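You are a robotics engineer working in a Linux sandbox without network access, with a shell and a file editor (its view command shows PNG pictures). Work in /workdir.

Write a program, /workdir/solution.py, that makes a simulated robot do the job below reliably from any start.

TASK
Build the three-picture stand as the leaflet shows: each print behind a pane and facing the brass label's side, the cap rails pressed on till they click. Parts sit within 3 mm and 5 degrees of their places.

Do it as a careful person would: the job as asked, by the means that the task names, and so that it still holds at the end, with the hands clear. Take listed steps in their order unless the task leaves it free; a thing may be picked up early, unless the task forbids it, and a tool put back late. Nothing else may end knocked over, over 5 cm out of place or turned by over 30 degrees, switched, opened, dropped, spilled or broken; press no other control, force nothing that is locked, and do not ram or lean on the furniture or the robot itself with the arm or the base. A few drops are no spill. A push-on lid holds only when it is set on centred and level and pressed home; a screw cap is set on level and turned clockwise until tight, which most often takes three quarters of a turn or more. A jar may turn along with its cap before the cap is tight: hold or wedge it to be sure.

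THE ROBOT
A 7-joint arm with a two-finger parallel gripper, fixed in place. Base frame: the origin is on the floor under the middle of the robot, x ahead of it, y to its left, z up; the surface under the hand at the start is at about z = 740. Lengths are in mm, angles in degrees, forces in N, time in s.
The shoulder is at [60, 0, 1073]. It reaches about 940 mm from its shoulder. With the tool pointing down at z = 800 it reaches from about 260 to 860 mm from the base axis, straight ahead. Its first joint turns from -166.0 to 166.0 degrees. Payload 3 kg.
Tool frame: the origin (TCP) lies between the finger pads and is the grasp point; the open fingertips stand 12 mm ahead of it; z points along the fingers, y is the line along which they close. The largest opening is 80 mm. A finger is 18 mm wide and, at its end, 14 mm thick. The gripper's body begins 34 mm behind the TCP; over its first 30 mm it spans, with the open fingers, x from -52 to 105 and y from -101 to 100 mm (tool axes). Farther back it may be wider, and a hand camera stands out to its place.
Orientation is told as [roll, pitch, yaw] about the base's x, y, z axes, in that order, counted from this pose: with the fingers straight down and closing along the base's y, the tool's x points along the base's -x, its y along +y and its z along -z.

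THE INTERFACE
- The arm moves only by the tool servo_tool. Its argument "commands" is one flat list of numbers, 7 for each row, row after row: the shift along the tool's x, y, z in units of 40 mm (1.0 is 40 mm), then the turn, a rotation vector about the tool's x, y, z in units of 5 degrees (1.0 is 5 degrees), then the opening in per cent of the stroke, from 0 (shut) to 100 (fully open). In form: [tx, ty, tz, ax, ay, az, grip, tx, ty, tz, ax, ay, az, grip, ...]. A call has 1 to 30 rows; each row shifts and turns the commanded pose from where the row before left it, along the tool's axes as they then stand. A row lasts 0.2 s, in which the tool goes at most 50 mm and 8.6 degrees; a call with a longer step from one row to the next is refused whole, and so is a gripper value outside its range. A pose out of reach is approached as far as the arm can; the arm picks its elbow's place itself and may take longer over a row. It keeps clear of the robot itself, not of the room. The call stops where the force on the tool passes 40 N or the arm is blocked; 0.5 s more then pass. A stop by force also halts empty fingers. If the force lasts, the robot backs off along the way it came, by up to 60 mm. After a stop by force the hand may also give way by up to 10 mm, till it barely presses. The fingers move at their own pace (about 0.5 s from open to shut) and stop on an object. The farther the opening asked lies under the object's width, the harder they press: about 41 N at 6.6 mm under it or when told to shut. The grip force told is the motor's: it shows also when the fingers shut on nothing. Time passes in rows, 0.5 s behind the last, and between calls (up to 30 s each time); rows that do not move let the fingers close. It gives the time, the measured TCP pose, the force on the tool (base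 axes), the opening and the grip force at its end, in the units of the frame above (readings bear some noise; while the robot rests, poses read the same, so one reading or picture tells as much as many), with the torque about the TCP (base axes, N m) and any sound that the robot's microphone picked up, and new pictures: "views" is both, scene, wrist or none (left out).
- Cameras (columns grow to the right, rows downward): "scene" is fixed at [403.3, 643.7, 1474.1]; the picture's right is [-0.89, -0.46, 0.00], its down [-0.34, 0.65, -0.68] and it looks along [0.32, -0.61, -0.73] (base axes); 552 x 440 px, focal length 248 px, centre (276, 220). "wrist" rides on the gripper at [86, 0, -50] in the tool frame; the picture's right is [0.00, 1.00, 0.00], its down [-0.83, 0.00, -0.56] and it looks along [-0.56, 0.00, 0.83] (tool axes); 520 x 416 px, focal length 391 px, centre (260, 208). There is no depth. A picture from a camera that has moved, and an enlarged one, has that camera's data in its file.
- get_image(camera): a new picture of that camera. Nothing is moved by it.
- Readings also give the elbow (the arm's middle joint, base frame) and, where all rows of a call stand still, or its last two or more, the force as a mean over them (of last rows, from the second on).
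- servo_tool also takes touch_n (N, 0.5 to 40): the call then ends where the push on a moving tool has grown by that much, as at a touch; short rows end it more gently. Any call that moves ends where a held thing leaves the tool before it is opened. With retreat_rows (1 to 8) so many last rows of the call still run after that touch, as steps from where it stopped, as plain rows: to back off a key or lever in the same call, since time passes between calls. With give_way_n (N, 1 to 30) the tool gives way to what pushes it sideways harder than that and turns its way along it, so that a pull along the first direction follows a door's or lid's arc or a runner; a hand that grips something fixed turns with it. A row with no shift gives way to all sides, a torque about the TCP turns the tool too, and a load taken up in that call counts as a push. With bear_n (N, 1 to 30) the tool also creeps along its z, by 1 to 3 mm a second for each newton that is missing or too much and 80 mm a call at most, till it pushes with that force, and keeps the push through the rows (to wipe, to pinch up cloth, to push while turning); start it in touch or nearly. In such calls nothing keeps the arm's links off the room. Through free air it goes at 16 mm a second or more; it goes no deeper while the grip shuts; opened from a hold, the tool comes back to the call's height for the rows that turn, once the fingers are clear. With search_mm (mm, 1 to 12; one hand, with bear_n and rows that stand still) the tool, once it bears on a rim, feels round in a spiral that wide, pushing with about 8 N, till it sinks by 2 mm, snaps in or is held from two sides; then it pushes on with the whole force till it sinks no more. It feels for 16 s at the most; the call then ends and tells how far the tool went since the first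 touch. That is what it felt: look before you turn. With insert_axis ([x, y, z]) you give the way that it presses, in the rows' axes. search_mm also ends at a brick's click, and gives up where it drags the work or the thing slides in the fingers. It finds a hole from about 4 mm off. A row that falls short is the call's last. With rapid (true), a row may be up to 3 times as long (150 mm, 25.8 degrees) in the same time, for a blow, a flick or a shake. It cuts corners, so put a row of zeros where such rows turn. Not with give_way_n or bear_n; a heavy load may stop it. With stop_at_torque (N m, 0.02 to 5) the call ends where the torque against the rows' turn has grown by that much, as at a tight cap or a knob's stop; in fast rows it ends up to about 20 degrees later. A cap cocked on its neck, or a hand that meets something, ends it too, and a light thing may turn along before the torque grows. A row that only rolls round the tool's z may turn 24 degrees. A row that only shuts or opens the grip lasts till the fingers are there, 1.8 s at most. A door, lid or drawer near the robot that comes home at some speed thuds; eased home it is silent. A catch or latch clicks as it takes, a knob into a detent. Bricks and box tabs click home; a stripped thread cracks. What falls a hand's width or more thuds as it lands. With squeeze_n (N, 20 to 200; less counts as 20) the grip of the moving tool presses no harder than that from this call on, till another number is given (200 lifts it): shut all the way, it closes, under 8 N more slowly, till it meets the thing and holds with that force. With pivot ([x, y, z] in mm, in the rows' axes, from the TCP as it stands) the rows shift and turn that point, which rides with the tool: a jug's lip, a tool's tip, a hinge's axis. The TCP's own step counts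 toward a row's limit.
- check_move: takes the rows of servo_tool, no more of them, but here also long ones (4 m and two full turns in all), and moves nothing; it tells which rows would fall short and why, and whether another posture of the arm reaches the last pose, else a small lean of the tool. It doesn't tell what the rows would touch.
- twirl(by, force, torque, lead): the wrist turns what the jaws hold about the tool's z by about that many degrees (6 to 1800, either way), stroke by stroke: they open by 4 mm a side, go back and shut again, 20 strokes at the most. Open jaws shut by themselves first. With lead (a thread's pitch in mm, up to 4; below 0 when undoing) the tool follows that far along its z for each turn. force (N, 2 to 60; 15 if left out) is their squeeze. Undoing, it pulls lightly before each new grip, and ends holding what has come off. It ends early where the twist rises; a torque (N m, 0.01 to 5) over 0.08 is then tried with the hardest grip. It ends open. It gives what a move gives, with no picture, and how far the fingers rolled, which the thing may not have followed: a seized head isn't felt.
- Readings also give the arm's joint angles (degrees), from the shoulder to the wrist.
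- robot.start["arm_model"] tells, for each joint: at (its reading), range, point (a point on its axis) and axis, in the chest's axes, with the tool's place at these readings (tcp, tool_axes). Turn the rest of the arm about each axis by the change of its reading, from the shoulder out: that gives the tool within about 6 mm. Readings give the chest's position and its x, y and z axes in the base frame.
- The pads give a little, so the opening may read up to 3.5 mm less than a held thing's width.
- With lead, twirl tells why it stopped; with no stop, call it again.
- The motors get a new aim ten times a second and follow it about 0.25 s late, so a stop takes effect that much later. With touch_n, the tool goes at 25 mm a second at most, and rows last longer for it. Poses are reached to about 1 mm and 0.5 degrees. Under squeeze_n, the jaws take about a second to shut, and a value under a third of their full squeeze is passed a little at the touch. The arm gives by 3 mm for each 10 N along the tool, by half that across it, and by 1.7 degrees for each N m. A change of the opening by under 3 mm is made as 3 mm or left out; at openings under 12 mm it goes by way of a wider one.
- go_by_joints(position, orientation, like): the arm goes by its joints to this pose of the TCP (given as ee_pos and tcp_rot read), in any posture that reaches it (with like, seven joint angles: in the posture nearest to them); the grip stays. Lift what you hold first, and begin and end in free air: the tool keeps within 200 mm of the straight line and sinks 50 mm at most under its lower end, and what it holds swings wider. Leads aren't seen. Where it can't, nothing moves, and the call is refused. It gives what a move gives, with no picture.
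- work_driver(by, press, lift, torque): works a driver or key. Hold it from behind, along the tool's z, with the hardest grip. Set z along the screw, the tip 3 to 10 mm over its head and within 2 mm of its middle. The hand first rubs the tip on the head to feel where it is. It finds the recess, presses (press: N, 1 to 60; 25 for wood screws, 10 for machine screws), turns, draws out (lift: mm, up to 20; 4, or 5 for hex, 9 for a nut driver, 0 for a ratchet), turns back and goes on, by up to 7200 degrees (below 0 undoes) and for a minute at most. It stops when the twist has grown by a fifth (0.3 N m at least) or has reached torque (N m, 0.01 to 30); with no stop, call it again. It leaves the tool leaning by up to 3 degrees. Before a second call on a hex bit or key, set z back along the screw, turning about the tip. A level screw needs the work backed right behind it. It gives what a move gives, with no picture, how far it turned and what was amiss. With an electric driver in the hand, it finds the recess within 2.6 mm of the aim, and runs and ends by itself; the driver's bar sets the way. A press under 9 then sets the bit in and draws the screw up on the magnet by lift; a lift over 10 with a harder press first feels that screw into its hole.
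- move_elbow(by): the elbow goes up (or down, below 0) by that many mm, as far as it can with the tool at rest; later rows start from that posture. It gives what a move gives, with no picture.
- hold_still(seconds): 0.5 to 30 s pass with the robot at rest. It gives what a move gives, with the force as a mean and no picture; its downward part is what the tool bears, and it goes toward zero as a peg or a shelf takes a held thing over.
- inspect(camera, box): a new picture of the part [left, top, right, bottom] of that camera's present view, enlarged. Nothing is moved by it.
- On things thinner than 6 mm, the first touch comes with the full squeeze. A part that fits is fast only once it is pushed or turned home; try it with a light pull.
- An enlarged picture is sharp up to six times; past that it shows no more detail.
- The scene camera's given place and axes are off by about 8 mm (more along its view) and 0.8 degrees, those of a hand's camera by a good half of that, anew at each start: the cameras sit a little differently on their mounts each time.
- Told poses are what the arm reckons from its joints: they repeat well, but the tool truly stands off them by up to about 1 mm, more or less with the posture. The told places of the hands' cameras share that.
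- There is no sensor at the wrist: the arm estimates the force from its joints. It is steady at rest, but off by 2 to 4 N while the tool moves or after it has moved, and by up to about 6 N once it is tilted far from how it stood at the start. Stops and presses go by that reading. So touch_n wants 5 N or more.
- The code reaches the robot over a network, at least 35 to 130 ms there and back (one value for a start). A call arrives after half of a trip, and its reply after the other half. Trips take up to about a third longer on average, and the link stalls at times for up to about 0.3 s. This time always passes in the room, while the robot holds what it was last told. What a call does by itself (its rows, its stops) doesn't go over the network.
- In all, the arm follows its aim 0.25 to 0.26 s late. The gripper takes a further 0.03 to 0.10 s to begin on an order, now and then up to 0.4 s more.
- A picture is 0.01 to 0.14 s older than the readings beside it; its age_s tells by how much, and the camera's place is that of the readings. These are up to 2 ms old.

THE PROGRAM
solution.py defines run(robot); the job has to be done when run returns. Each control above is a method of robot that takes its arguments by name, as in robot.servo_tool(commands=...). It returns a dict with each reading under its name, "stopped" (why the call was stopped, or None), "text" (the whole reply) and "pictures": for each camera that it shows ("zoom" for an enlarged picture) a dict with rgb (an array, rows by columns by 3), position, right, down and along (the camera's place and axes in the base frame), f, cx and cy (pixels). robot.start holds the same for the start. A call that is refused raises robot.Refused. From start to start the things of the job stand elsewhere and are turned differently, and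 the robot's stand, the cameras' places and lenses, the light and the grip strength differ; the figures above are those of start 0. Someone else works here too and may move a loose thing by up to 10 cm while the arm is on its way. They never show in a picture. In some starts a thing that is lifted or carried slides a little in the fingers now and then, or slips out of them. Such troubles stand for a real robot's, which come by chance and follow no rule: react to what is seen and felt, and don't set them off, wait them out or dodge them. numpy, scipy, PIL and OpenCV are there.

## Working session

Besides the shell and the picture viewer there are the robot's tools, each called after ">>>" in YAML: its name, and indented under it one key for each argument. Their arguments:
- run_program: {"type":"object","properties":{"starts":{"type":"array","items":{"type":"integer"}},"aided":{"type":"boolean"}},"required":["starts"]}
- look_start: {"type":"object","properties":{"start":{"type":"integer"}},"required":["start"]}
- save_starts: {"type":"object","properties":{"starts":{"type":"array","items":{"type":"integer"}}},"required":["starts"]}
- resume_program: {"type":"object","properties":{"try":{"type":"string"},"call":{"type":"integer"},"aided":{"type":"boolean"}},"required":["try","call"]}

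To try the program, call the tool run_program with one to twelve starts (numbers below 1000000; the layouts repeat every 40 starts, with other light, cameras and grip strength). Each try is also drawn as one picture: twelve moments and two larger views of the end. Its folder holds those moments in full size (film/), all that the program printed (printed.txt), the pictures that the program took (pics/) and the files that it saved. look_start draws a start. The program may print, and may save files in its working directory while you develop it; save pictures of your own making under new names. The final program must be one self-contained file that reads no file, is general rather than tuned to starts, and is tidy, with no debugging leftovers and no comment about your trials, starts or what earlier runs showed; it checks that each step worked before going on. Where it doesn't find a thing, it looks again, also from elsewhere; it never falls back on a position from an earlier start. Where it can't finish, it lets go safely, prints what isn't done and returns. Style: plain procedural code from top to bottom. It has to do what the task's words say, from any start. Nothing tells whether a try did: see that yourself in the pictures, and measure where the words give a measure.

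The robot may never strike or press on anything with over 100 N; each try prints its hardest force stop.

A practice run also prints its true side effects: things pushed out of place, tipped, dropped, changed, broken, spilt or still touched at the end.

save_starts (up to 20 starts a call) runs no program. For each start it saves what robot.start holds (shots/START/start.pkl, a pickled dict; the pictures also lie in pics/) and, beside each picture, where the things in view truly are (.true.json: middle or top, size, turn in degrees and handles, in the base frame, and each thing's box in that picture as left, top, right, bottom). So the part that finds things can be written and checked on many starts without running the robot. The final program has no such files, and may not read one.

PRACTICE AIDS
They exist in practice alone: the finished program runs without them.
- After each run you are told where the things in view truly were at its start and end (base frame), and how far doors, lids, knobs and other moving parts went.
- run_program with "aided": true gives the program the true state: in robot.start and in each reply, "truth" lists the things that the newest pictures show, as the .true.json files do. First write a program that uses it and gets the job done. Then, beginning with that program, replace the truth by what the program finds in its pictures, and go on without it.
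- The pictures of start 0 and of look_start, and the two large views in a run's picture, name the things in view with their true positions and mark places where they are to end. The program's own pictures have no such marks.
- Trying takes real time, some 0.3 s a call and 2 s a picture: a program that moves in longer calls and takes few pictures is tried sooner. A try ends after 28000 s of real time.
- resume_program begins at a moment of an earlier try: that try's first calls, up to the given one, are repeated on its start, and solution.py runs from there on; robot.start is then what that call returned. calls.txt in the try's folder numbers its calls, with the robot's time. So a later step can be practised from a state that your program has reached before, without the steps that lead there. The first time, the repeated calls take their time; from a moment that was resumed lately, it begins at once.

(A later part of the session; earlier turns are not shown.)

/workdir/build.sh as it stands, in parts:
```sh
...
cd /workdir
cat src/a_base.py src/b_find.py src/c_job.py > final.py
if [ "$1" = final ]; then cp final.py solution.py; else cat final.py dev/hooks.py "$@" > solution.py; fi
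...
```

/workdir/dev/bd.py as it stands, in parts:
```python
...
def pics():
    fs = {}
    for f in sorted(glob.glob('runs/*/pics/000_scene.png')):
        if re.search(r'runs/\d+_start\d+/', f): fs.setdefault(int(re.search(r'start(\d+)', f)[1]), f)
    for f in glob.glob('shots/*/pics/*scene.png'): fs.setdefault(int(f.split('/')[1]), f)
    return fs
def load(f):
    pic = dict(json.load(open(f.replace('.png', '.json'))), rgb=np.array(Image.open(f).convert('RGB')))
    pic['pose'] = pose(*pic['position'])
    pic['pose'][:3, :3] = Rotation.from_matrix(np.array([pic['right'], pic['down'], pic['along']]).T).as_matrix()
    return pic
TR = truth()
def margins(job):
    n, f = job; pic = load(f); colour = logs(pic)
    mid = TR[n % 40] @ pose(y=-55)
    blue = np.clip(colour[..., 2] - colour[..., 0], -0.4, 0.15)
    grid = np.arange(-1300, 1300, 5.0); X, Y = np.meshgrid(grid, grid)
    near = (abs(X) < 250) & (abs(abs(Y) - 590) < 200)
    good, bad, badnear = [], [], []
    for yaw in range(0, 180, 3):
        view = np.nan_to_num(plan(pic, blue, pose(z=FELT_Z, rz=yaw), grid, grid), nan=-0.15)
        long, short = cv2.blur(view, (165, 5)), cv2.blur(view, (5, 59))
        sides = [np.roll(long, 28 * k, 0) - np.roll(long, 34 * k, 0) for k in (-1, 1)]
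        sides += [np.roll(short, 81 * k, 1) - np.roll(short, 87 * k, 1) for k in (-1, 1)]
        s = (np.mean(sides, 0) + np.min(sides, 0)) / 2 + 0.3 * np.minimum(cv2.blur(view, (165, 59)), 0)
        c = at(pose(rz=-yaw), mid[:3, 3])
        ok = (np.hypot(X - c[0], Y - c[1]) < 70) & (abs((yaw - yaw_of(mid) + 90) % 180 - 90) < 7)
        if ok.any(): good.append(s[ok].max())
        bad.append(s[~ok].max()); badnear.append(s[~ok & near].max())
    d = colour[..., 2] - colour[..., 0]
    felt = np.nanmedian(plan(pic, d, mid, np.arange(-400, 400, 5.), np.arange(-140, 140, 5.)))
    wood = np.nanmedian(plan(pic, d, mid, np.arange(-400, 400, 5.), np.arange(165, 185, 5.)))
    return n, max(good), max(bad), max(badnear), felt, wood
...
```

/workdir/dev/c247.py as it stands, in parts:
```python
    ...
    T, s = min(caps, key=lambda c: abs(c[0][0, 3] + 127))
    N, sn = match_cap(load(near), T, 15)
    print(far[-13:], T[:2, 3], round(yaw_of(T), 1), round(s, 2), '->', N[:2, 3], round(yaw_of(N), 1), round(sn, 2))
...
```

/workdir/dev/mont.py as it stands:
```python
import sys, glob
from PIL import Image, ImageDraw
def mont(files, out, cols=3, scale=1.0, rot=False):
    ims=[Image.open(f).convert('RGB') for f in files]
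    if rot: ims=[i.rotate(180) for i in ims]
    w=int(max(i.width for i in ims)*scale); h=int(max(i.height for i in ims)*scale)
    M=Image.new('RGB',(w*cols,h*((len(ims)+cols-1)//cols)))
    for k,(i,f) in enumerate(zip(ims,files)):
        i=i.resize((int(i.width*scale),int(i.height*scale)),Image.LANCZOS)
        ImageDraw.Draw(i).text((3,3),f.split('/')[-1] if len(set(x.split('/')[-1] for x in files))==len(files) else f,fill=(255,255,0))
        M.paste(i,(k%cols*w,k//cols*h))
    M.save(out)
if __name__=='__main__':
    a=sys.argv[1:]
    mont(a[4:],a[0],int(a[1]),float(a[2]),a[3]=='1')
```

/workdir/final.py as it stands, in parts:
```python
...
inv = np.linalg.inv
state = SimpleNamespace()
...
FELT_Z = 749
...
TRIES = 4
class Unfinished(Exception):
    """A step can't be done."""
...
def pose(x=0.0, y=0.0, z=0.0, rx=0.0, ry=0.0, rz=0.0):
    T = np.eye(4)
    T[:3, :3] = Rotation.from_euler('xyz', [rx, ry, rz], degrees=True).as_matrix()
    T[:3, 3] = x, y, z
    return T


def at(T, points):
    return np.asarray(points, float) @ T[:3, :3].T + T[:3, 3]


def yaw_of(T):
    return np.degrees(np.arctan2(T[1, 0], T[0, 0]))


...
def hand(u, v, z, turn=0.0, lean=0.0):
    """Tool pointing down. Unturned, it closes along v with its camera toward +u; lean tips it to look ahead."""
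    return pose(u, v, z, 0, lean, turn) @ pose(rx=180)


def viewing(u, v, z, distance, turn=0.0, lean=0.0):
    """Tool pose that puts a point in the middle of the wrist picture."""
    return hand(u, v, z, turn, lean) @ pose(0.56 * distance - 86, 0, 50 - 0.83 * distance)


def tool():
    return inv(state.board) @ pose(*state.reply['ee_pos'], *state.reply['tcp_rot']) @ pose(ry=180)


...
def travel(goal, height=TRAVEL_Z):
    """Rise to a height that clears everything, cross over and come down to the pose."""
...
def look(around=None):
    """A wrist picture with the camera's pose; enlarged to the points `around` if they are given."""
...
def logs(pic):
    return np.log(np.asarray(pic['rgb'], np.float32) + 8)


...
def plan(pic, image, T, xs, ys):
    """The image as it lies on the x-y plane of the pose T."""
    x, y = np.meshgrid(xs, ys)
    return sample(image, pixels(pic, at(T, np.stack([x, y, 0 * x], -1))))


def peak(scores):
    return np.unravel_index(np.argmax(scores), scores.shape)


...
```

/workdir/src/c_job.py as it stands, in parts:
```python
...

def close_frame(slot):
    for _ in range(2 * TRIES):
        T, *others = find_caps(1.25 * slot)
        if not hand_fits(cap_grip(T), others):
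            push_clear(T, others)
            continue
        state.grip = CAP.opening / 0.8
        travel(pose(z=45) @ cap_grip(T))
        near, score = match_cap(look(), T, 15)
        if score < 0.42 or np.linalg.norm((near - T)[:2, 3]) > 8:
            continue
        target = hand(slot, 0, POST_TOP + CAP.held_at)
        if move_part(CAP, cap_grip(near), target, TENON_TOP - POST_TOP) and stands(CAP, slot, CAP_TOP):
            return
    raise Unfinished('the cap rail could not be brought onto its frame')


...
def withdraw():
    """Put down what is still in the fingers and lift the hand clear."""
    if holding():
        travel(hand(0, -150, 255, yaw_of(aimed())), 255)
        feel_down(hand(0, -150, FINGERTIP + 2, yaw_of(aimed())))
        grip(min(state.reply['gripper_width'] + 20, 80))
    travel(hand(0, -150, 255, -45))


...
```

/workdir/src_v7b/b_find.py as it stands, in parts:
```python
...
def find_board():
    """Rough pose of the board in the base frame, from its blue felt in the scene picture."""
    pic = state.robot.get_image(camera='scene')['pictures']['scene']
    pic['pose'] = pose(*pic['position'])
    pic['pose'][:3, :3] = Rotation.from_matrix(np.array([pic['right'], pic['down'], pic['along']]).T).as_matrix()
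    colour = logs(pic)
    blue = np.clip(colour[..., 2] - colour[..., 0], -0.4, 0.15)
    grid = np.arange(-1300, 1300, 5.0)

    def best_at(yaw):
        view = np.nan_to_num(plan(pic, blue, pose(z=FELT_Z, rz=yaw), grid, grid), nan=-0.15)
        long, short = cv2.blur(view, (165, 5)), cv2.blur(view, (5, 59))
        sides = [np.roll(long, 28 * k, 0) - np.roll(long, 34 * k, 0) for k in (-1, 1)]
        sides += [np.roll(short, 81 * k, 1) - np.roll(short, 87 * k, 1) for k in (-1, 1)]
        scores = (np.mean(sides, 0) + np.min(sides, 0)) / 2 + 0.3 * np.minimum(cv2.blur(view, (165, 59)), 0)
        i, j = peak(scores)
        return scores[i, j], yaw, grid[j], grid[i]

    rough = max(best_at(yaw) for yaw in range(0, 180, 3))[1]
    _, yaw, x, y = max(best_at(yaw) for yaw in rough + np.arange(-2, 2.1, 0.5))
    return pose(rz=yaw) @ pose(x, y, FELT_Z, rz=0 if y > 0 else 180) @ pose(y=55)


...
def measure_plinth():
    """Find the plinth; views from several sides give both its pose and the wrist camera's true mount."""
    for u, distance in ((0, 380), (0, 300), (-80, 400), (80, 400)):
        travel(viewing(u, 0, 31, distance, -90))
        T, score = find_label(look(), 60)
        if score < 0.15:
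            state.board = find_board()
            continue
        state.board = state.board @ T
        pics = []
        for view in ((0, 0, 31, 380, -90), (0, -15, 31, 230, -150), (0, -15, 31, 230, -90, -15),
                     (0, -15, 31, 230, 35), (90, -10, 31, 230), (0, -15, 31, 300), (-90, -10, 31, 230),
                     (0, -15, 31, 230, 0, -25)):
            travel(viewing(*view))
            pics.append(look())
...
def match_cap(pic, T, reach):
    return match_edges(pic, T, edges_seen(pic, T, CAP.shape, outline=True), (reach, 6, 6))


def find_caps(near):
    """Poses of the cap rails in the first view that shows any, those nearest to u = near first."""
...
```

```bash
cd /workdir && cat > dev/bd2.py <<'E'
import sys; sys.path.insert(0, '/workdir/dev')
from bd import *
def variants(job):
    n, f = job; pic = load(f); colour = logs(pic)
    mid = TR[n % 40] @ pose(y=-55)
    xs, ys = np.arange(-750, 751, 5.0), np.arange(180, 1001, 5.0); X, Y = np.meshgrid(xs, ys)
    near = (abs(X) < 250) & (abs(Y - 590) < 200)
    res = []
    for yaw in range(0, 360, 3):
        row = []
        raw = plan(pic, colour[..., 2] - colour[..., 0], pose(z=FELT_Z, rz=yaw), xs, ys)
        c = at(pose(rz=-yaw), mid[:3, 3])
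        ok = (np.hypot(X - c[0], Y - c[1]) < 60) & (abs((yaw - yaw_of(mid) + 180) % 360 - 180) < 7)
        for lo in (-0.4, -0.6):
            view = np.nan_to_num(np.clip(raw, lo, 0.15), nan=-0.15)
            long, short = cv2.blur(view, (165, 5)), cv2.blur(view, (5, 59))
            sides = [np.roll(long, 28 * k, 0) - np.roll(long, 34 * k, 0) for k in (-1, 1)]
            sides += [np.roll(short, 81 * k, 1) - np.roll(short, 87 * k, 1) for k in (-1, 1)]
            inner = 0.3 * np.minimum(cv2.blur(view, (165, 59)), 0)
            bar = cv2.blur(view, (71, 9))
            plinth = (np.roll(bar, 4, 0) + np.roll(bar, -25, 0)) / 2 - np.roll(bar, -11, 0)
            base = (np.mean(sides, 0) + np.min(sides, 0)) / 2
            five = sides + [plinth]
            for s in (base + inner, base + inner + 0.3 * plinth, (np.mean(five, 0) + np.min(five, 0)) / 2 + inner, np.mean(five, 0), np.mean(five, 0) + inner):
                row.append((s[ok].max() if ok.any() else -1, s[~ok & near].max()))
        res.append(row)
    return np.max(res, 0)
if __name__ == '__main__':
    jobs = sorted(pics().items()); N = np.array([j[0] for j in jobs])
    with Pool(2) as p: R = np.array(p.map(variants, jobs))
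    for k in range(R.shape[1]):
        r = R[:, k, 1] / R[:, k, 0]; d = R[:, k, 0] - R[:, k, 1]; o = np.argsort(d)[:6]
        print(k, 'ratio', np.sort(r)[::-1][:5], np.median(r).round(2), 'gap', N[o], d[o], 'least', R[:, k, 0].min().round(2), 'most false', R[:, k, 1].max().round(2))
E
time python3 dev/bd2.py
```

```text
0 ratio [0.68 0.58 0.57 0.54 0.54] 0.39 gap [249  97 205  31 160 150] [0.03 0.05 0.05 0.06 0.06 0.06] least 0.06 most false 0.17
1 ratio [0.83 0.73 0.73 0.68 0.68] 0.53 gap [205 249  31 160  97  80] [0.05 0.05 0.06 0.07 0.09 0.09] least 0.19 most false 0.31
2 ratio [0.74 0.64 0.62 0.62 0.61] 0.45 gap [249 205  31  97 160 150] [0.03 0.05 0.05 0.06 0.07 0.07] least 0.08 most false 0.2
3 ratio [0.82 0.82 0.81 0.81 0.8 ] 0.66 gap [ 31 160 230  80 249 205] [0.05 0.05 0.05 0.06 0.06 0.06] least 0.25 most false 0.3
4 ratio [0.78 0.77 0.77 0.76 0.75] 0.62 gap [ 31 160 230 249  80 205] [0.06 0.06 0.06 0.06 0.06 0.07] least 0.2 most false 0.28
5 ratio [0.79 0.58 0.57 0.56 0.55] 0.38 gap [205  31 249 160 230  97] [0.04 0.06 0.06 0.07 0.11 0.11] least 0.11 most false 0.21
6 ratio [0.9  0.79 0.71 0.71 0.7 ] 0.52 gap [205  31 160 249 230 214] [0.04 0.06 0.08 0.09 0.12 0.13] least 0.28 most false 0.37
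7 ratio [0.85 0.71 0.63 0.63 0.62] 0.44 gap [205  31 249 160 230 214] [0.03 0.05 0.06 0.07 0.09 0.1 ] least 0.14 most false 0.23
8 ratio [0.83 0.81 0.81 0.8  0.79] 0.65 gap [ 31 205 160 230  80 214] [0.07 0.07 0.07 0.08 0.08 0.09] least 0.32 most false 0.38
9 ratio [0.8  0.76 0.76 0.74 0.72] 0.6 gap [ 31 205 160 230  80 214] [0.08 0.08 0.09 0.09 0.09 0.1 ] least 0.27 most false 0.35
real	1m0.034s
user	1m40.405s
sys	0m17.331s
```

```bash
cd /workdir && python3 - <<'E'
def rep(p, pairs):
    s=open(p).read()
    for old,new in pairs:
        assert s.count(old)==1, old
        s=s.replace(old,new)
    open(p,'w').write(s)
rep('src/b_find.py', [
('''    """Rough pose of the board in the base frame, from its blue felt in the scene picture."""
''','''    """Rough pose of the board in the base frame, from its blue felt in the scene picture.

    A wall can be just as blue, so only places count where the arm could reach the whole board.
    """
'''),
('''    grid = np.arange(-1300, 1300, 5.0)
''','''    xs, ys = np.arange(-750, 751, 5.0), np.arange(180, 1001, 5.0)
    reachable = (abs(xs) < 250) & (abs(ys[:, None] - 590) < 200)
'''),
('pose(z=FELT_Z, rz=yaw), grid, grid), nan=-0.15)','pose(z=FELT_Z, rz=yaw), xs, ys), nan=-0.15)'),
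('''        i, j = peak(scores)
        return scores[i, j], yaw, grid[j], grid[i]
''','''        i, j = peak(np.where(reachable, scores, -1))
        return scores[i, j], yaw, xs[j], ys[i]
'''),
('for yaw in range(0, 180, 3))[1]','for yaw in range(-180, 180, 3))[1]'),
('''    return pose(rz=yaw) @ pose(x, y, FELT_Z, rz=0 if y > 0 else 180) @ pose(y=55)
''','''    return pose(rz=yaw) @ pose(x, y + 55, FELT_Z)
'''),
('''        travel(viewing(u, 0, 31, distance, -90))
        T, score''','''        travel(viewing(u, 0, 31, distance, -90))
        if state.reply['stopped']:
            raise Unfinished('the way to the plinth is barred')
        T, score'''),
])
rep('src/c_job.py', [
('''def close_frame(slot):
    for _ in range(2 * TRIES):
        T, *others = find_caps(1.25 * slot)
''','''def close_frame(slot):
    T = np.eye(4)
    for _ in range(2 * TRIES):
        earlier, (T, *others) = T, find_caps(1.25 * slot)
'''),
('''        near, score = match_cap(look(), T, 15)
        if score < 0.42 or np.linalg.norm((near - T)[:2, 3]) > 8:
            continue
''','''        # The rail may have been moved meanwhile, unless this is the second time that it shows in this place.
        sure = np.linalg.norm((T - earlier)[:2, 3]) < 3
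        near, score = match_cap(look(), T, 3 if sure else 15)
        if not sure and (score < 0.42 or np.linalg.norm((near - T)[:2, 3]) > 8):
            continue
'''),
('''    travel(hand(0, -150, 255, -45))
''','''    if tool()[2, 3] < 250:
        travel(hand(0, -150, 255, -45))
'''),
])
E
./build.sh final && cat > dev/bd3.py <<'E'
import sys; sys.path.insert(0, '/workdir/dev')
from bd import *
class R:
    def get_image(s, camera): return dict(pictures=dict(scene=load(s.f)))
def one(job):
    state.robot = R(); state.robot.f = job[1]
    E = inv(TR[job[0] % 40]) @ find_board()
    return job[0], *E[:2, 3], yaw_of(E)
if __name__ == '__main__':
    jobs = sorted(pics().items()) + [(249, f) for f in glob.glob('runs/12*_start249/pics/0[01]?_scene.png')]
    with Pool(2) as p: Q = np.array(p.map(one, jobs))
    print(len(Q), abs(Q[:, 1:]).max(0)); print(Q[np.argsort(-np.hypot(Q[:, 1], Q[:, 2]))[:6]]); print(Q[Q[:, 0] == 249])
E
time python3 dev/bd3.py; sed -i 's/match_cap(load(near), T, 15)/match_cap(load(near), T, 3)/' dev/c247.py; python3 dev/c247.py
```

```text
1077 final.py
193 [29.04 23.86  1.5 ]
[[ 38.   -24.83 -23.86   1.  ]
 [ 94.   -29.04  -0.79  -1.  ]
 [  5.    25.58   8.07   1.5 ]
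 [ 34.    20.76 -16.82  -0.5 ]
 [ 19.   -24.81   8.21   0.  ]
 [139.    19.99 -16.2   -1.5 ]]
[[249.     3.91   7.35   0.5 ]
 [249.     3.91   7.35   0.5 ]
 [249.     3.91   7.35   0.5 ]
 [249.     3.91   7.35   0.5 ]
 [249.     3.91   7.35   0.5 ]
 [249.     3.91   7.35   0.5 ]
 [249.     3.91   7.35   0.5 ]
 [249.     3.91   7.35   0.5 ]
 [249.     3.91   7.35   0.5 ]
 [249.     3.91   7.35   0.5 ]
 [249.     3.91   7.35   0.5 ]
 [249.     3.91   7.35   0.5 ]]
301_wrist.png [ -67.91 -116.99] -74.6 0.64 -> [ -67.95 -116.85] -74.8 0.66
309_wrist.png [ -67.91 -116.99] -74.7 0.63 -> [ -67.76 -116.96] -75.0 0.65
316_wrist.png [ -67.92 -116.95] -74.9 0.64 -> [ -67.74 -117.05] -74.9 0.65
324_wrist.png [ -67.92 -116.95] -74.6 0.64 -> [ -67.83 -116.71] -74.8 0.65
331_wrist.png [ -67.91 -116.99] -74.6 0.64 -> [ -67.68 -117.25] -75.0 0.63
339_wrist.png [ -68.07 -116.99] -74.5 0.6 -> [ -67.88 -117.09] -74.9 0.64
346_wrist.png [ -68.11 -116.84] -74.5 0.62 -> [ -67.92 -116.95] -74.9 0.63
[ -69.79 -118.22    6.6 ]
real	0m28.674s
user	0m54.704s
sys	0m0.307s
```

```bash
cd /workdir && cmp solution.py final.py && awk 'length>120' solution.py | wc -l && cp solution.py cand_v7d.py
```

```text
0
```

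>>> run_program:
  starts: [254,255,256,257,258,259,260,261,262,263,264,265]

```text
start 254: the program ran to its end; ended at 546 s after 349 calls; force stops 0; side effects: none; picture: runs/122_start254/film.png
truly, at the start (base frame, mm): grooved gilt frame middle [648.0, 323.0, 808.0], turned -45.0 degrees; red flower print middle [197.0, 621.0, 799.0], turned -45.0 degrees; acrylic pane middle [197.0, 777.0, 799.0], turned -45.0 degrees; grooved gilt frame middle [571.0, 245.0, 808.0], turned -45.0 degrees; blue flower print middle [119.0, 543.0, 799.0], turned -45.0 degrees; acrylic pane middle [119.0, 699.0, 799.0], turned -45.0 degrees; grooved gilt frame middle [493.0, 168.0, 808.0], turned -45.0 degrees; yellow flower print middle [275.0, 699.0, 799.0], turned -45.0 degrees; acrylic pane middle [41.0, 621.0, 799.0], turned -45.0 degrees; brass pillar middle [705.0, 224.0, 810.0], turned -45.0 degrees; brass pillar middle [634.0, 153.0, 810.0], turned -45.0 degrees; cap rail middle [231.0, 457.0, 756.0], turned -41.0 degrees; cap rail middle [332.0, 353.0, 756.0], turned 44.0 degrees; cap rail middle [408.0, 281.0, 756.0], turned -43.0 degrees; mantel job board middle [383.0, 433.0, 754.0], turned -45.0 degrees; walnut plinth middle [422.0, 472.0, 764.0], turned -45.0 degrees
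truly, at the end (base frame, mm): grooved gilt frame middle [350.0, 544.0, 824.0], turned -45.0 degrees; red flower print middle [352.0, 546.0, 832.0], turned -45.0 degrees; acrylic pane middle [492.0, 398.0, 832.0], turned -45.0 degrees; grooved gilt frame middle [422.0, 472.0, 824.0], turned -45.0 degrees; blue flower print middle [424.0, 473.0, 832.0], turned -45.0 degrees; acrylic pane middle [349.0, 542.0, 832.0], turned -45.0 degrees; grooved gilt frame middle [494.0, 400.0, 824.0], turned -45.0 degrees; yellow flower print middle [496.0, 401.0, 832.0], turned -45.0 degrees; acrylic pane middle [421.0, 470.0, 832.0], turned -45.0 degrees; brass pillar middle [542.0, 351.0, 826.0], turned -45.0 degrees; brass pillar middle [302.0, 592.0, 826.0], turned -45.0 degrees; cap rail middle [350.0, 544.0, 883.0], turned -45.0 degrees; cap rail middle [422.0, 472.0, 883.0], turned 135.0 degrees; cap rail middle [494.0, 400.0, 883.0], turned -45.0 degrees; mantel job board middle [383.0, 433.0, 754.0], turned -45.0 degrees; walnut plinth middle [422.0, 472.0, 764.0], turned -45.0 degrees
The stand is built.

start 255: the program ran to its end; ended at 543 s after 341 calls; force stops 0; side effects: none; picture: runs/122_start255/film.png
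truly, at the start (base frame, mm): grooved gilt frame middle [648.0, 323.0, 808.0], turned -45.0 degrees; red flower print middle [197.0, 621.0, 799.0], turned -45.0 degrees; acrylic pane middle [197.0, 777.0, 799.0], turned -45.0 degrees; grooved gilt frame middle [571.0, 245.0, 808.0], turned -45.0 degrees; blue flower print middle [119.0, 543.0, 799.0], turned -45.0 degrees; acrylic pane middle [119.0, 699.0, 799.0], turned -45.0 degrees; grooved gilt frame middle [493.0, 168.0, 808.0], turned -45.0 degrees; yellow flower print middle [275.0, 699.0, 799.0], turned -45.0 degrees; acrylic pane middle [41.0, 621.0, 799.0], turned -45.0 degrees; brass pillar middle [705.0, 224.0, 810.0], turned -45.0 degrees; brass pillar middle [634.0, 153.0, 810.0], turned -45.0 degrees; cap rail middle [231.0, 457.0, 756.0], turned -41.0 degrees; cap rail middle [320.0, 369.0, 756.0], turned -48.0 degrees; cap rail middle [408.0, 281.0, 756.0], turned -43.0 degrees
truly, at the end (base frame, mm): grooved gilt frame middle [350.0, 544.0, 824.0], turned -45.0 degrees; red flower print middle [352.0, 546.0, 832.0], turned -45.0 degrees; acrylic pane middle [493.0, 398.0, 832.0], turned -45.0 degrees; grooved gilt frame middle [422.0, 472.0, 824.0], turned -45.0 degrees; blue flower print middle [424.0, 474.0, 832.0], turned -45.0 degrees; acrylic pane middle [348.0, 543.0, 832.0], turned -45.0 degrees; grooved gilt frame middle [494.0, 399.0, 824.0], turned -45.0 degrees; yellow flower print middle [496.0, 401.0, 832.0], turned -45.0 degrees; acrylic pane middle [421.0, 471.0, 832.0], turned -45.0 degrees; brass pillar middle [542.0, 351.0, 826.0], turned -45.0 degrees; brass pillar middle [302.0, 592.0, 826.0], turned -45.0 degrees; cap rail middle [350.0, 544.0, 883.0], turned -45.0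 degrees; cap rail middle [422.0, 472.0, 883.0], turned -45.0 degrees; cap rail middle [494.0, 399.0, 883.0], turned -45.0 degrees; mantel job board middle [383.0, 433.0, 754.0], turned -45.0 degrees; walnut plinth middle [422.0, 472.0, 764.0], turned -45.0 degrees
The stand is built.

start 256: the program ran to its end; ended at 534 s after 351 calls; force stops 0; side effects: none; picture: runs/122_start256/film.png
truly, at the start (base frame, mm): grooved gilt frame middle [637.0, -180.0, 808.0], turned -90.0 degrees; red flower print middle [528.0, 350.0, 799.0], turned -90.0 degrees; acrylic pane middle [638.0, 460.0, 799.0], turned -90.0 degrees; grooved gilt frame middle [527.0, -180.0, 808.0], turned -90.0 degrees; blue flower print middle [418.0, 350.0, 799.0], turned -90.0 degrees; acrylic pane middle [528.0, 460.0, 799.0], turned -90.0 degrees; grooved gilt frame middle [417.0, -180.0, 808.0], turned -90.0 degrees; yellow flower print middle [638.0, 350.0, 799.0], turned -90.0 degrees; acrylic pane middle [418.0, 460.0, 799.0], turned -90.0 degrees; brass pillar middle [607.0, -290.0, 810.0], turned -90.0 degrees; brass pillar middle [507.0, -290.0, 810.0], turned -90.0 degrees; cap rail middle [434.0, 218.0, 756.0], turned 87.0 degrees; cap rail middle [437.0, 85.0, 756.0], turned -93.0 degrees; cap rail middle [437.0, -40.0, 756.0], turned -88.0 degrees; walnut plinth middle [582.0, 85.0, 764.0], turned -90.0 degrees; mantel job board middle [527.0, 85.0, 754.0], turned -90.0 degrees
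truly, at the end (base frame, mm): grooved gilt frame middle [582.0, 188.0, 824.0], turned -90.0 degrees; red flower print middle [585.0, 188.0, 832.0], turned -90.0 degrees; acrylic pane middle [580.0, -16.0, 832.0], turned -90.0 degrees; grooved gilt frame middle [582.0, 86.0, 824.0], turned -90.0 degrees; blue flower print middle [584.0, 86.0, 832.0], turned -90.0 degrees; acrylic pane middle [580.0, 188.0, 832.0], turned -90.0 degrees; grooved gilt frame middle [582.0, -16.0, 824.0], turned -90.0 degrees; yellow flower print middle [585.0, -16.0, 832.0], turned -90.0 degrees; acrylic pane middle [580.0, 85.0, 832.0], turned -90.0 degrees; brass pillar middle [582.0, -85.0, 826.0], turned -90.0 degrees; brass pillar middle [582.0, 255.0, 826.0], turned -90.0 degrees; cap rail middle [582.0, 188.0, 883.0], turned 90.0 degrees; cap rail middle [582.0, 86.0, 883.0], turned -90.0 degrees; cap rail middle [582.0, -16.0, 883.0], turned -90.0 degrees; mantel job board middle [527.0, 85.0, 754.0], turned -90.0 degrees; walnut plinth middle [582.0, 85.0, 764.0], turned -90.0 degrees
The stand is built.

start 257: the program ran to its end; ended at 524 s after 335 calls; force stops 0; side effects: none; picture: runs/122_start257/film.png
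truly, at the start (base frame, mm): grooved gilt frame middle [613.0, 288.0, 808.0], turned -45.0 degrees; red flower print middle [161.0, 586.0, 799.0], turned -45.0 degrees; acrylic pane middle [161.0, 741.0, 799.0], turned -45.0 degrees; grooved gilt frame middle [535.0, 210.0, 808.0], turned -45.0 degrees; blue flower print middle [84.0, 508.0, 799.0], turned -45.0 degrees; acrylic pane middle [84.0, 664.0, 799.0], turned -45.0 degrees; grooved gilt frame middle [457.0, 132.0, 808.0], turned -45.0 degrees; yellow flower print middle [239.0, 664.0, 799.0], turned -45.0 degrees; acrylic pane middle [6.0, 586.0, 799.0], turned -45.0 degrees; brass pillar middle [670.0, 189.0, 810.0], turned -45.0 degrees; brass pillar middle [599.0, 118.0, 810.0], turned -45.0 degrees; cap rail middle [196.0, 422.0, 756.0], turned -41.0 degrees; cap rail middle [274.0, 339.0, 756.0], turned 56.0 degrees; cap rail middle [373.0, 245.0, 756.0], turned -43.0 degrees; mantel job board middle [348.0, 397.0, 754.0], turned -45.0 degrees; walnut plinth middle [387.0, 436.0, 764.0], turned -45.0 degrees
truly, at the end (base frame, mm): grooved gilt frame middle [315.0, 508.0, 824.0], turned -45.0 degrees; red flower print middle [317.0, 510.0, 832.0], turned -45.0 degrees; acrylic pane middle [457.0, 362.0, 832.0], turned -45.0 degrees; grooved gilt frame middle [387.0, 437.0, 824.0], turned -45.0 degrees; blue flower print middle [388.0, 439.0, 832.0], turned -45.0 degrees; acrylic pane middle [313.0, 506.0, 832.0], turned -45.0 degrees; grooved gilt frame middle [459.0, 364.0, 824.0], turned -45.0 degrees; yellow flower print middle [461.0, 366.0, 832.0], turned -45.0 degrees; acrylic pane middle [385.0, 435.0, 832.0], turned -45.0 degrees; brass pillar middle [507.0, 316.0, 826.0], turned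 -45.0 degrees; brass pillar middle [267.0, 557.0, 826.0], turned -45.0 degrees; cap rail middle [315.0, 508.0, 883.0], turned -45.0 degrees; cap rail middle [387.0, 437.0, 883.0], turned 135.0 degrees; cap rail middle [459.0, 364.0, 883.0], turned -45.0 degrees; mantel job board middle [348.0, 397.0, 754.0], turned -45.0 degrees; walnut plinth middle [387.0, 436.0, 764.0], turned -45.0 degrees
The stand is built.

start 258: the program ran to its end; ended at 562 s after 349 calls; force stops 0; side effects: none; picture: runs/122_start258/film.png
truly, at the start (base frame, mm): grooved gilt frame middle [330.0, 687.0, 808.0], turned 0.0 degrees; red flower print middle [-200.0, 578.0, 799.0], turned 0.0 degrees; acrylic pane middle [-310.0, 688.0, 799.0], turned 0.0 degrees; grooved gilt frame middle [330.0, 577.0, 808.0], turned 0.0 degrees; blue flower print middle [-200.0, 468.0, 799.0], turned 0.0 degrees; acrylic pane middle [-310.0, 578.0, 799.0], turned 0.0 degrees; grooved gilt frame middle [330.0, 467.0, 808.0], turned 0.0 degrees; yellow flower print middle [-200.0, 688.0, 799.0], turned 0.0 degrees; acrylic pane middle [-310.0, 468.0, 799.0], turned 0.0 degrees; brass pillar middle [440.0, 657.0, 810.0], turned 0.0 degrees; brass pillar middle [440.0, 557.0, 810.0], turned 0.0 degrees; cap rail middle [-60.0, 487.0, 756.0], turned 4.0 degrees; cap rail middle [95.0, 492.0, 756.0], turned 108.0 degrees; cap rail middle [190.0, 487.0, 756.0], turned 2.0 degrees
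truly, at the end (base frame, mm): grooved gilt frame middle [-37.0, 632.0, 824.0], turned 0.0 degrees; red flower print middle [-36.0, 634.0, 832.0], turned 0.0 degrees; acrylic pane middle [168.0, 630.0, 832.0], turned 0.0 degrees; grooved gilt frame middle [65.0, 632.0, 824.0], turned 0.0 degrees; blue flower print middle [65.0, 635.0, 832.0], turned 0.0 degrees; acrylic pane middle [-37.0, 630.0, 832.0], turned 0.0 degrees; grooved gilt frame middle [168.0, 632.0, 824.0], turned 0.0 degrees; yellow flower print middle [168.0, 635.0, 832.0], turned 0.0 degrees; acrylic pane middle [65.0, 630.0, 832.0], turned 0.0 degrees; brass pillar middle [235.0, 632.0, 826.0], turned 0.0 degrees; brass pillar middle [-105.0, 632.0, 826.0], turned 0.0 degrees; cap rail middle [-37.0, 632.0, 883.0], turned 0.0 degrees; cap rail middle [65.0, 632.0, 883.0], turned -180.0 degrees; cap rail middle [168.0, 632.0, 883.0], turned 0.0 degrees; mantel job board middle [65.0, 577.0, 754.0], turned 0.0 degrees; walnut plinth middle [65.0, 632.0, 764.0], turned 0.0 degrees
The stand is built.

start 259: the program ran to its end; ended at 564 s after 363 calls; force stops 0; side effects: none; picture: runs/122_start259/film.png
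truly, at the start (base frame, mm): grooved gilt frame middle [613.0, 288.0, 808.0], turned -45.0 degrees; red flower print middle [161.0, 586.0, 799.0], turned -45.0 degrees; acrylic pane middle [161.0, 741.0, 799.0], turned -45.0 degrees; grooved gilt frame middle [535.0, 210.0, 808.0], turned -45.0 degrees; blue flower print middle [84.0, 508.0, 799.0], turned -45.0 degrees; acrylic pane middle [84.0, 664.0, 799.0], turned -45.0 degrees; grooved gilt frame middle [457.0, 132.0, 808.0], turned -45.0 degrees; yellow flower print middle [239.0, 664.0, 799.0], turned -45.0 degrees; acrylic pane middle [6.0, 586.0, 799.0], turned -45.0 degrees; brass pillar middle [670.0, 189.0, 810.0], turned -45.0 degrees; brass pillar middle [599.0, 118.0, 810.0], turned -45.0 degrees; cap rail middle [196.0, 422.0, 756.0], turned -41.0 degrees; cap rail middle [313.0, 333.0, 756.0], turned -94.0 degrees; cap rail middle [376.0, 228.0, 756.0], turned -90.0 degrees; mantel job board middle [348.0, 397.0, 754.0], turned -45.0 degrees; walnut plinth middle [387.0, 436.0, 764.0], turned -45.0 degrees
truly, at the end (base frame, mm): grooved gilt frame middle [315.0, 509.0, 824.0], turned -45.0 degrees; red flower print middle [317.0, 511.0, 832.0], turned -45.0 degrees; acrylic pane middle [457.0, 363.0, 832.0], turned -45.0 degrees; grooved gilt frame middle [387.0, 437.0, 824.0], turned -45.0 degrees; blue flower print middle [389.0, 438.0, 832.0], turned -45.0 degrees; acrylic pane middle [313.0, 508.0, 832.0], turned -45.0 degrees; grooved gilt frame middle [459.0, 364.0, 824.0], turned -45.0 degrees; yellow flower print middle [460.0, 366.0, 832.0], turned -45.0 degrees; acrylic pane middle [386.0, 435.0, 832.0], turned -45.0 degrees; brass pillar middle [507.0, 316.0, 826.0], turned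 -45.0 degrees; brass pillar middle [266.0, 557.0, 826.0], turned -45.0 degrees; cap rail middle [315.0, 509.0, 883.0], turned -45.0 degrees; cap rail middle [387.0, 437.0, 883.0], turned -45.0 degrees; cap rail middle [459.0, 364.0, 883.0], turned -45.0 degrees; mantel job board middle [348.0, 397.0, 754.0], turned -45.0 degrees; walnut plinth middle [387.0, 436.0, 764.0], turned -45.0 degrees
The stand is built.

start 260: the program ran to its end; ended at 637 s after 407 calls; force stops 0; side effects: none; picture: runs/122_start260/film.png
truly, at the start (base frame, mm): grooved gilt frame middle [648.0, 394.0, 808.0], turned -45.0 degrees; red flower print middle [197.0, 692.0, 799.0], turned -45.0 degrees; acrylic pane middle [197.0, 847.0, 799.0], turned -45.0 degrees; grooved gilt frame middle [571.0, 316.0, 808.0], turned -45.0 degrees; blue flower print middle [119.0, 614.0, 799.0], turned -45.0 degrees; acrylic pane middle [119.0, 770.0, 799.0], turned -45.0 degrees; grooved gilt frame middle [493.0, 238.0, 808.0], turned -45.0 degrees; yellow flower print middle [275.0, 770.0, 799.0], turned -45.0 degrees; acrylic pane middle [41.0, 692.0, 799.0], turned -45.0 degrees; brass pillar middle [705.0, 295.0, 810.0], turned -45.0 degrees; brass pillar middle [634.0, 224.0, 810.0], turned -45.0 degrees; cap rail middle [231.0, 528.0, 756.0], turned -41.0 degrees; cap rail middle [320.0, 440.0, 756.0], turned -48.0 degrees; cap rail middle [396.0, 351.0, 756.0], turned 49.0 degrees
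truly, at the end (base frame, mm): grooved gilt frame middle [350.0, 615.0, 824.0], turned -45.0 degrees; red flower print middle [352.0, 617.0, 832.0], turned -45.0 degrees; acrylic pane middle [492.0, 469.0, 832.0], turned -45.0 degrees; grooved gilt frame middle [422.0, 543.0, 824.0], turned -45.0 degrees; blue flower print middle [424.0, 545.0, 832.0], turned -45.0 degrees; acrylic pane middle [349.0, 614.0, 832.0], turned -45.0 degrees; grooved gilt frame middle [494.0, 470.0, 824.0], turned -45.0 degrees; yellow flower print middle [496.0, 472.0, 832.0], turned -45.0 degrees; acrylic pane middle [421.0, 541.0, 832.0], turned -45.0 degrees; brass pillar middle [543.0, 422.0, 826.0], turned -45.0 degrees; brass pillar middle [302.0, 663.0, 826.0], turned -45.0 degrees; cap rail middle [350.0, 615.0, 883.0], turned -45.0 degrees; cap rail middle [422.0, 543.0, 883.0], turned -45.0 degrees; cap rail middle [494.0, 470.0, 883.0], turned 135.0 degrees; mantel job board middle [383.0, 504.0, 754.0], turned -45.0 degrees; walnut plinth middle [422.0, 543.0, 764.0], turned -45.0 degrees
The stand is built.

start 261: the program ran to its end; ended at 540 s after 347 calls; force stops 0; side effects: none; picture: runs/122_start261/film.png
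truly, at the start (base frame, mm): grooved gilt frame middle [648.0, 323.0, 808.0], turned -45.0 degrees; red flower print middle [197.0, 621.0, 799.0], turned -45.0 degrees; acrylic pane middle [197.0, 777.0, 799.0], turned -45.0 degrees; grooved gilt frame middle [571.0, 245.0, 808.0], turned -45.0 degrees; blue flower print middle [119.0, 543.0, 799.0], turned -45.0 degrees; acrylic pane middle [119.0, 699.0, 799.0], turned -45.0 degrees; grooved gilt frame middle [493.0, 168.0, 808.0], turned -45.0 degrees; yellow flower print middle [275.0, 699.0, 799.0], turned -45.0 degrees; acrylic pane middle [41.0, 621.0, 799.0], turned -45.0 degrees; brass pillar middle [705.0, 224.0, 810.0], turned -45.0 degrees; brass pillar middle [634.0, 153.0, 810.0], turned -45.0 degrees; cap rail middle [231.0, 457.0, 756.0], turned -41.0 degrees; cap rail middle [320.0, 369.0, 756.0], turned -48.0 degrees; cap rail middle [408.0, 281.0, 756.0], turned -43.0 degrees; mantel job board middle [383.0, 433.0, 754.0], turned -45.0 degrees; walnut plinth middle [422.0, 472.0, 764.0], turned -45.0 degrees
truly, at the end (base frame, mm): grooved gilt frame middle [350.0, 544.0, 824.0], turned -45.0 degrees; red flower print middle [352.0, 546.0, 832.0], turned -45.0 degrees; acrylic pane middle [493.0, 398.0, 832.0], turned -45.0 degrees; grooved gilt frame middle [422.0, 472.0, 824.0], turned -45.0 degrees; blue flower print middle [424.0, 473.0, 832.0], turned -45.0 degrees; acrylic pane middle [348.0, 542.0, 832.0], turned -45.0 degrees; grooved gilt frame middle [495.0, 400.0, 824.0], turned -45.0 degrees; yellow flower print middle [496.0, 401.0, 832.0], turned -45.0 degrees; acrylic pane middle [421.0, 470.0, 832.0], turned -45.0 degrees; brass pillar middle [542.0, 352.0, 826.0],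 turned -45.0 degrees; brass pillar middle [302.0, 592.0, 826.0], turned -44.0 degrees; cap rail middle [350.0, 544.0, 883.0], turned -45.0 degrees; cap rail middle [422.0, 472.0, 883.0], turned -45.0 degrees; cap rail middle [495.0, 400.0, 883.0], turned -45.0 degrees; mantel job board middle [383.0, 433.0, 754.0], turned -45.0 degrees; walnut plinth middle [422.0, 472.0, 764.0], turned -45.0 degrees
The stand is built.

start 262: the program ran to its end; ended at 542 s after 341 calls; force stops 0; side effects: none; picture: runs/122_start262/film.png
truly, at the start (base frame, mm): grooved gilt frame middle [613.0, 358.0, 808.0], turned -45.0 degrees; red flower print middle [161.0, 656.0, 799.0], turned -45.0 degrees; acrylic pane middle [161.0, 812.0, 799.0], turned -45.0 degrees; grooved gilt frame middle [535.0, 281.0, 808.0], turned -45.0 degrees; blue flower print middle [84.0, 579.0, 799.0], turned -45.0 degrees; acrylic pane middle [84.0, 734.0, 799.0], turned -45.0 degrees; grooved gilt frame middle [458.0, 203.0, 808.0], turned -45.0 degrees; yellow flower print middle [239.0, 734.0, 799.0], turned -45.0 degrees; acrylic pane middle [6.0, 656.0, 799.0], turned -45.0 degrees; brass pillar middle [670.0, 260.0, 810.0], turned -45.0 degrees; brass pillar middle [599.0, 189.0, 810.0], turned -45.0 degrees; cap rail middle [183.0, 510.0, 756.0], turned -58.0 degrees; cap rail middle [284.0, 404.0, 756.0], turned -48.0 degrees; cap rail middle [372.0, 331.0, 756.0], turned -52.0 degrees; walnut plinth middle [387.0, 507.0, 764.0], turned -45.0 degrees; mantel job board middle [348.0, 468.0, 754.0], turned -45.0 degrees
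truly, at the end (base frame, mm): grooved gilt frame middle [315.0, 579.0, 824.0], turned -45.0 degrees; red flower print middle [317.0, 581.0, 832.0], turned -45.0 degrees; acrylic pane middle [458.0, 433.0, 832.0], turned -45.0 degrees; grooved gilt frame middle [386.0, 507.0, 824.0], turned -45.0 degrees; blue flower print middle [388.0, 509.0, 832.0], turned -45.0 degrees; acrylic pane middle [313.0, 577.0, 832.0], turned -45.0 degrees; grooved gilt frame middle [459.0, 435.0, 824.0], turned -45.0 degrees; yellow flower print middle [461.0, 437.0, 832.0], turned -45.0 degrees; acrylic pane middle [385.0, 506.0, 832.0], turned -45.0 degrees; brass pillar middle [507.0, 387.0, 826.0], turned -45.0 degrees; brass pillar middle [266.0, 627.0, 826.0], turned -45.0 degrees; cap rail middle [315.0, 579.0, 883.0], turned -45.0 degrees; cap rail middle [386.0, 507.0, 883.0], turned -45.0 degrees; cap rail middle [459.0, 435.0, 883.0], turned -45.0 degrees; mantel job board middle [348.0, 468.0, 754.0], turned -45.0 degrees; walnut plinth middle [387.0, 507.0, 764.0], turned -45.0 degrees
The stand is built.

start 263: the program ran to its end; ended at 604 s after 393 calls; force stops 0; side effects: none; picture: runs/122_start263/film.png
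truly, at the start (base frame, mm): grooved gilt frame middle [719.0, 394.0, 808.0], turned -45.0 degrees; red flower print middle [268.0, 692.0, 799.0], turned -45.0 degrees; acrylic pane middle [268.0, 847.0, 799.0], turned -45.0 degrees; grooved gilt frame middle [641.0, 316.0, 808.0], turned -45.0 degrees; blue flower print middle [190.0, 614.0, 799.0], turned -45.0 degrees; acrylic pane middle [190.0, 770.0, 799.0], turned -45.0 degrees; grooved gilt frame middle [564.0, 238.0, 808.0], turned -45.0 degrees; yellow flower print middle [345.0, 770.0, 799.0], turned -45.0 degrees; acrylic pane middle [112.0, 692.0, 799.0], turned -45.0 degrees; brass pillar middle [776.0, 295.0, 810.0], turned -45.0 degrees; brass pillar middle [705.0, 224.0, 810.0], turned -45.0 degrees; cap rail middle [302.0, 528.0, 756.0], turned -41.0 degrees; cap rail middle [412.0, 436.0, 756.0], turned 22.0 degrees; cap rail middle [503.0, 351.0, 756.0], turned -176.0 degrees; mantel job board middle [454.0, 503.0, 754.0], turned -45.0 degrees
truly, at the end (base frame, mm): grooved gilt frame middle [421.0, 615.0, 824.0], turned -45.0 degrees; red flower print middle [423.0, 616.0, 832.0], turned -45.0 degrees; acrylic pane middle [564.0, 469.0, 832.0], turned -45.0 degrees; grooved gilt frame middle [493.0, 543.0, 824.0], turned -45.0 degrees; blue flower print middle [495.0, 545.0, 832.0], turned -45.0 degrees; acrylic pane middle [420.0, 613.0, 832.0], turned -45.0 degrees; grooved gilt frame middle [565.0, 470.0, 824.0], turned -45.0 degrees; yellow flower print middle [568.0, 472.0, 832.0], turned -45.0 degrees; acrylic pane middle [491.0, 541.0, 832.0], turned -44.0 degrees; brass pillar middle [613.0, 422.0, 826.0], turned -45.0 degrees; brass pillar middle [373.0, 662.0, 826.0],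 turned -52.0 degrees; cap rail middle [421.0, 615.0, 883.0], turned -45.0 degrees; cap rail middle [493.0, 543.0, 883.0], turned 135.0 degrees; cap rail middle [565.0, 470.0, 883.0], turned -45.0 degrees; mantel job board middle [454.0, 503.0, 754.0], turned -45.0 degrees; walnut plinth middle [493.0, 542.0, 764.0], turned -45.0 degrees
The stand is built.

start 264: the program ran to its end; ended at 601 s after 383 calls; force stops 0; side effects: none; picture: runs/122_start264/film.png
truly, at the start (base frame, mm): grooved gilt frame middle [719.0, 394.0, 808.0], turned -45.0 degrees; red flower print middle [268.0, 692.0, 799.0], turned -45.0 degrees; acrylic pane middle [268.0, 847.0, 799.0], turned -45.0 degrees; grooved gilt frame middle [641.0, 316.0, 808.0], turned -45.0 degrees; blue flower print middle [190.0, 614.0, 799.0], turned -45.0 degrees; acrylic pane middle [190.0, 770.0, 799.0], turned -45.0 degrees; grooved gilt frame middle [564.0, 238.0, 808.0], turned -45.0 degrees; yellow flower print middle [345.0, 770.0, 799.0], turned -45.0 degrees; acrylic pane middle [112.0, 692.0, 799.0], turned -45.0 degrees; brass pillar middle [776.0, 295.0, 810.0], turned -45.0 degrees; brass pillar middle [705.0, 224.0, 810.0], turned -45.0 degrees; cap rail middle [302.0, 528.0, 756.0], turned -41.0 degrees; cap rail middle [390.0, 460.0, 756.0], turned -178.0 degrees; cap rail middle [462.0, 360.0, 756.0], turned -14.0 degrees
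truly, at the end (base frame, mm): grooved gilt frame middle [421.0, 615.0, 824.0], turned -45.0 degrees; red flower print middle [423.0, 617.0, 832.0], turned -45.0 degrees; acrylic pane middle [563.0, 469.0, 832.0], turned -45.0 degrees; grooved gilt frame middle [493.0, 542.0, 824.0], turned -45.0 degrees; blue flower print middle [495.0, 544.0, 832.0], turned -45.0 degrees; acrylic pane middle [420.0, 614.0, 832.0], turned -45.0 degrees; grooved gilt frame middle [565.0, 470.0, 824.0], turned -45.0 degrees; yellow flower print middle [566.0, 472.0, 832.0], turned -45.0 degrees; acrylic pane middle [492.0, 541.0, 832.0], turned -45.0 degrees; brass pillar middle [613.0, 422.0, 826.0], turned -45.0 degrees; brass pillar middle [373.0, 663.0, 826.0], turned -45.0 degrees; cap rail middle [421.0, 615.0, 883.0], turned -45.0 degrees; cap rail middle [493.0, 542.0, 883.0], turned 135.0 degrees; cap rail middle [565.0, 470.0, 883.0], turned -45.0 degrees; mantel job board middle [454.0, 504.0, 754.0], turned -45.0 degrees; walnut plinth middle [493.0, 543.0, 764.0], turned -45.0 degrees
The stand is built.

start 265: the program ran to its end; ended at 528 s after 326 calls; force stops 0; side effects: none; picture: runs/122_start265/film.png
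truly, at the start (base frame, mm): grooved gilt frame middle [613.0, 288.0, 808.0], turned -45.0 degrees; red flower print middle [161.0, 586.0, 799.0], turned -45.0 degrees; acrylic pane middle [161.0, 741.0, 799.0], turned -45.0 degrees; grooved gilt frame middle [535.0, 210.0, 808.0], turned -45.0 degrees; blue flower print middle [84.0, 508.0, 799.0], turned -45.0 degrees; acrylic pane middle [84.0, 664.0, 799.0], turned -45.0 degrees; grooved gilt frame middle [457.0, 132.0, 808.0], turned -45.0 degrees; yellow flower print middle [239.0, 664.0, 799.0], turned -45.0 degrees; acrylic pane middle [6.0, 586.0, 799.0], turned -45.0 degrees; brass pillar middle [670.0, 189.0, 810.0], turned -45.0 degrees; brass pillar middle [599.0, 118.0, 810.0], turned -45.0 degrees; cap rail middle [196.0, 422.0, 756.0], turned -41.0 degrees; cap rail middle [284.0, 334.0, 756.0], turned -48.0 degrees; cap rail middle [383.0, 252.0, 756.0], turned -16.0 degrees
truly, at the end (base frame, mm): grooved gilt frame middle [315.0, 508.0, 824.0], turned -45.0 degrees; red flower print middle [317.0, 510.0, 832.0], turned -45.0 degrees; acrylic pane middle [457.0, 362.0, 832.0], turned -45.0 degrees; grooved gilt frame middle [387.0, 436.0, 824.0], turned -45.0 degrees; blue flower print middle [389.0, 438.0, 832.0], turned -45.0 degrees; acrylic pane middle [314.0, 507.0, 832.0], turned -45.0 degrees; grooved gilt frame middle [459.0, 364.0, 824.0], turned -45.0 degrees; yellow flower print middle [460.0, 365.0, 832.0], turned -45.0 degrees; acrylic pane middle [385.0, 434.0, 832.0], turned -45.0 degrees; brass pillar middle [507.0, 316.0, 826.0], turned -45.0 degrees; brass pillar middle [266.0, 557.0, 826.0], turned -45.0 degrees; cap rail middle [315.0, 508.0, 883.0], turned -45.0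 degrees; cap rail middle [387.0, 436.0, 883.0], turned -45.0 degrees; cap rail middle [459.0, 364.0, 883.0], turned -45.0 degrees; mantel job board middle [348.0, 397.0, 754.0], turned -45.0 degrees; walnut plinth middle [387.0, 436.0, 764.0], turned -45.0 degrees
The stand is built.
```

```bash
cd /workdir && ls runs/122_start263/pics | grep png | tail -4; ls runs/122_start263/film; P=runs/122_start263/pics; python3 dev/mont.py /tmp/m.png 2 1.0 1 $(ls $P/*zoom.png | tail -2); python3 - <<'E'
import json,glob
T=json.load(open(glob.glob('/workdir/shots/23/**/*scene.true.json',recursive=True)[0])); T=T['things'] if isinstance(T,dict) else T
print([t for t in T if 'pillar' in t['name']][0])
E
```

```text
347_wrist.png
351_wrist.png
375_zoom.png
410_zoom.png
00_0s.png
01_17s.png
02_54s.png
03_79s.png
04_105s.png
05_150s.png
06_187s.png
07_259s.png
08_322s.png
09_399s.png
10_547s.png
11_604s.png
{'name': 'brass pillar', 'centre': [776.0, 295.0, 810.0], 'size': [18.0, 18.0, 123.0], 'yaw': -45.0, 'tilt': 0, 'foot_top_z': [749.0, 872.0], 'box': [163, 162, 180, 181]}
```

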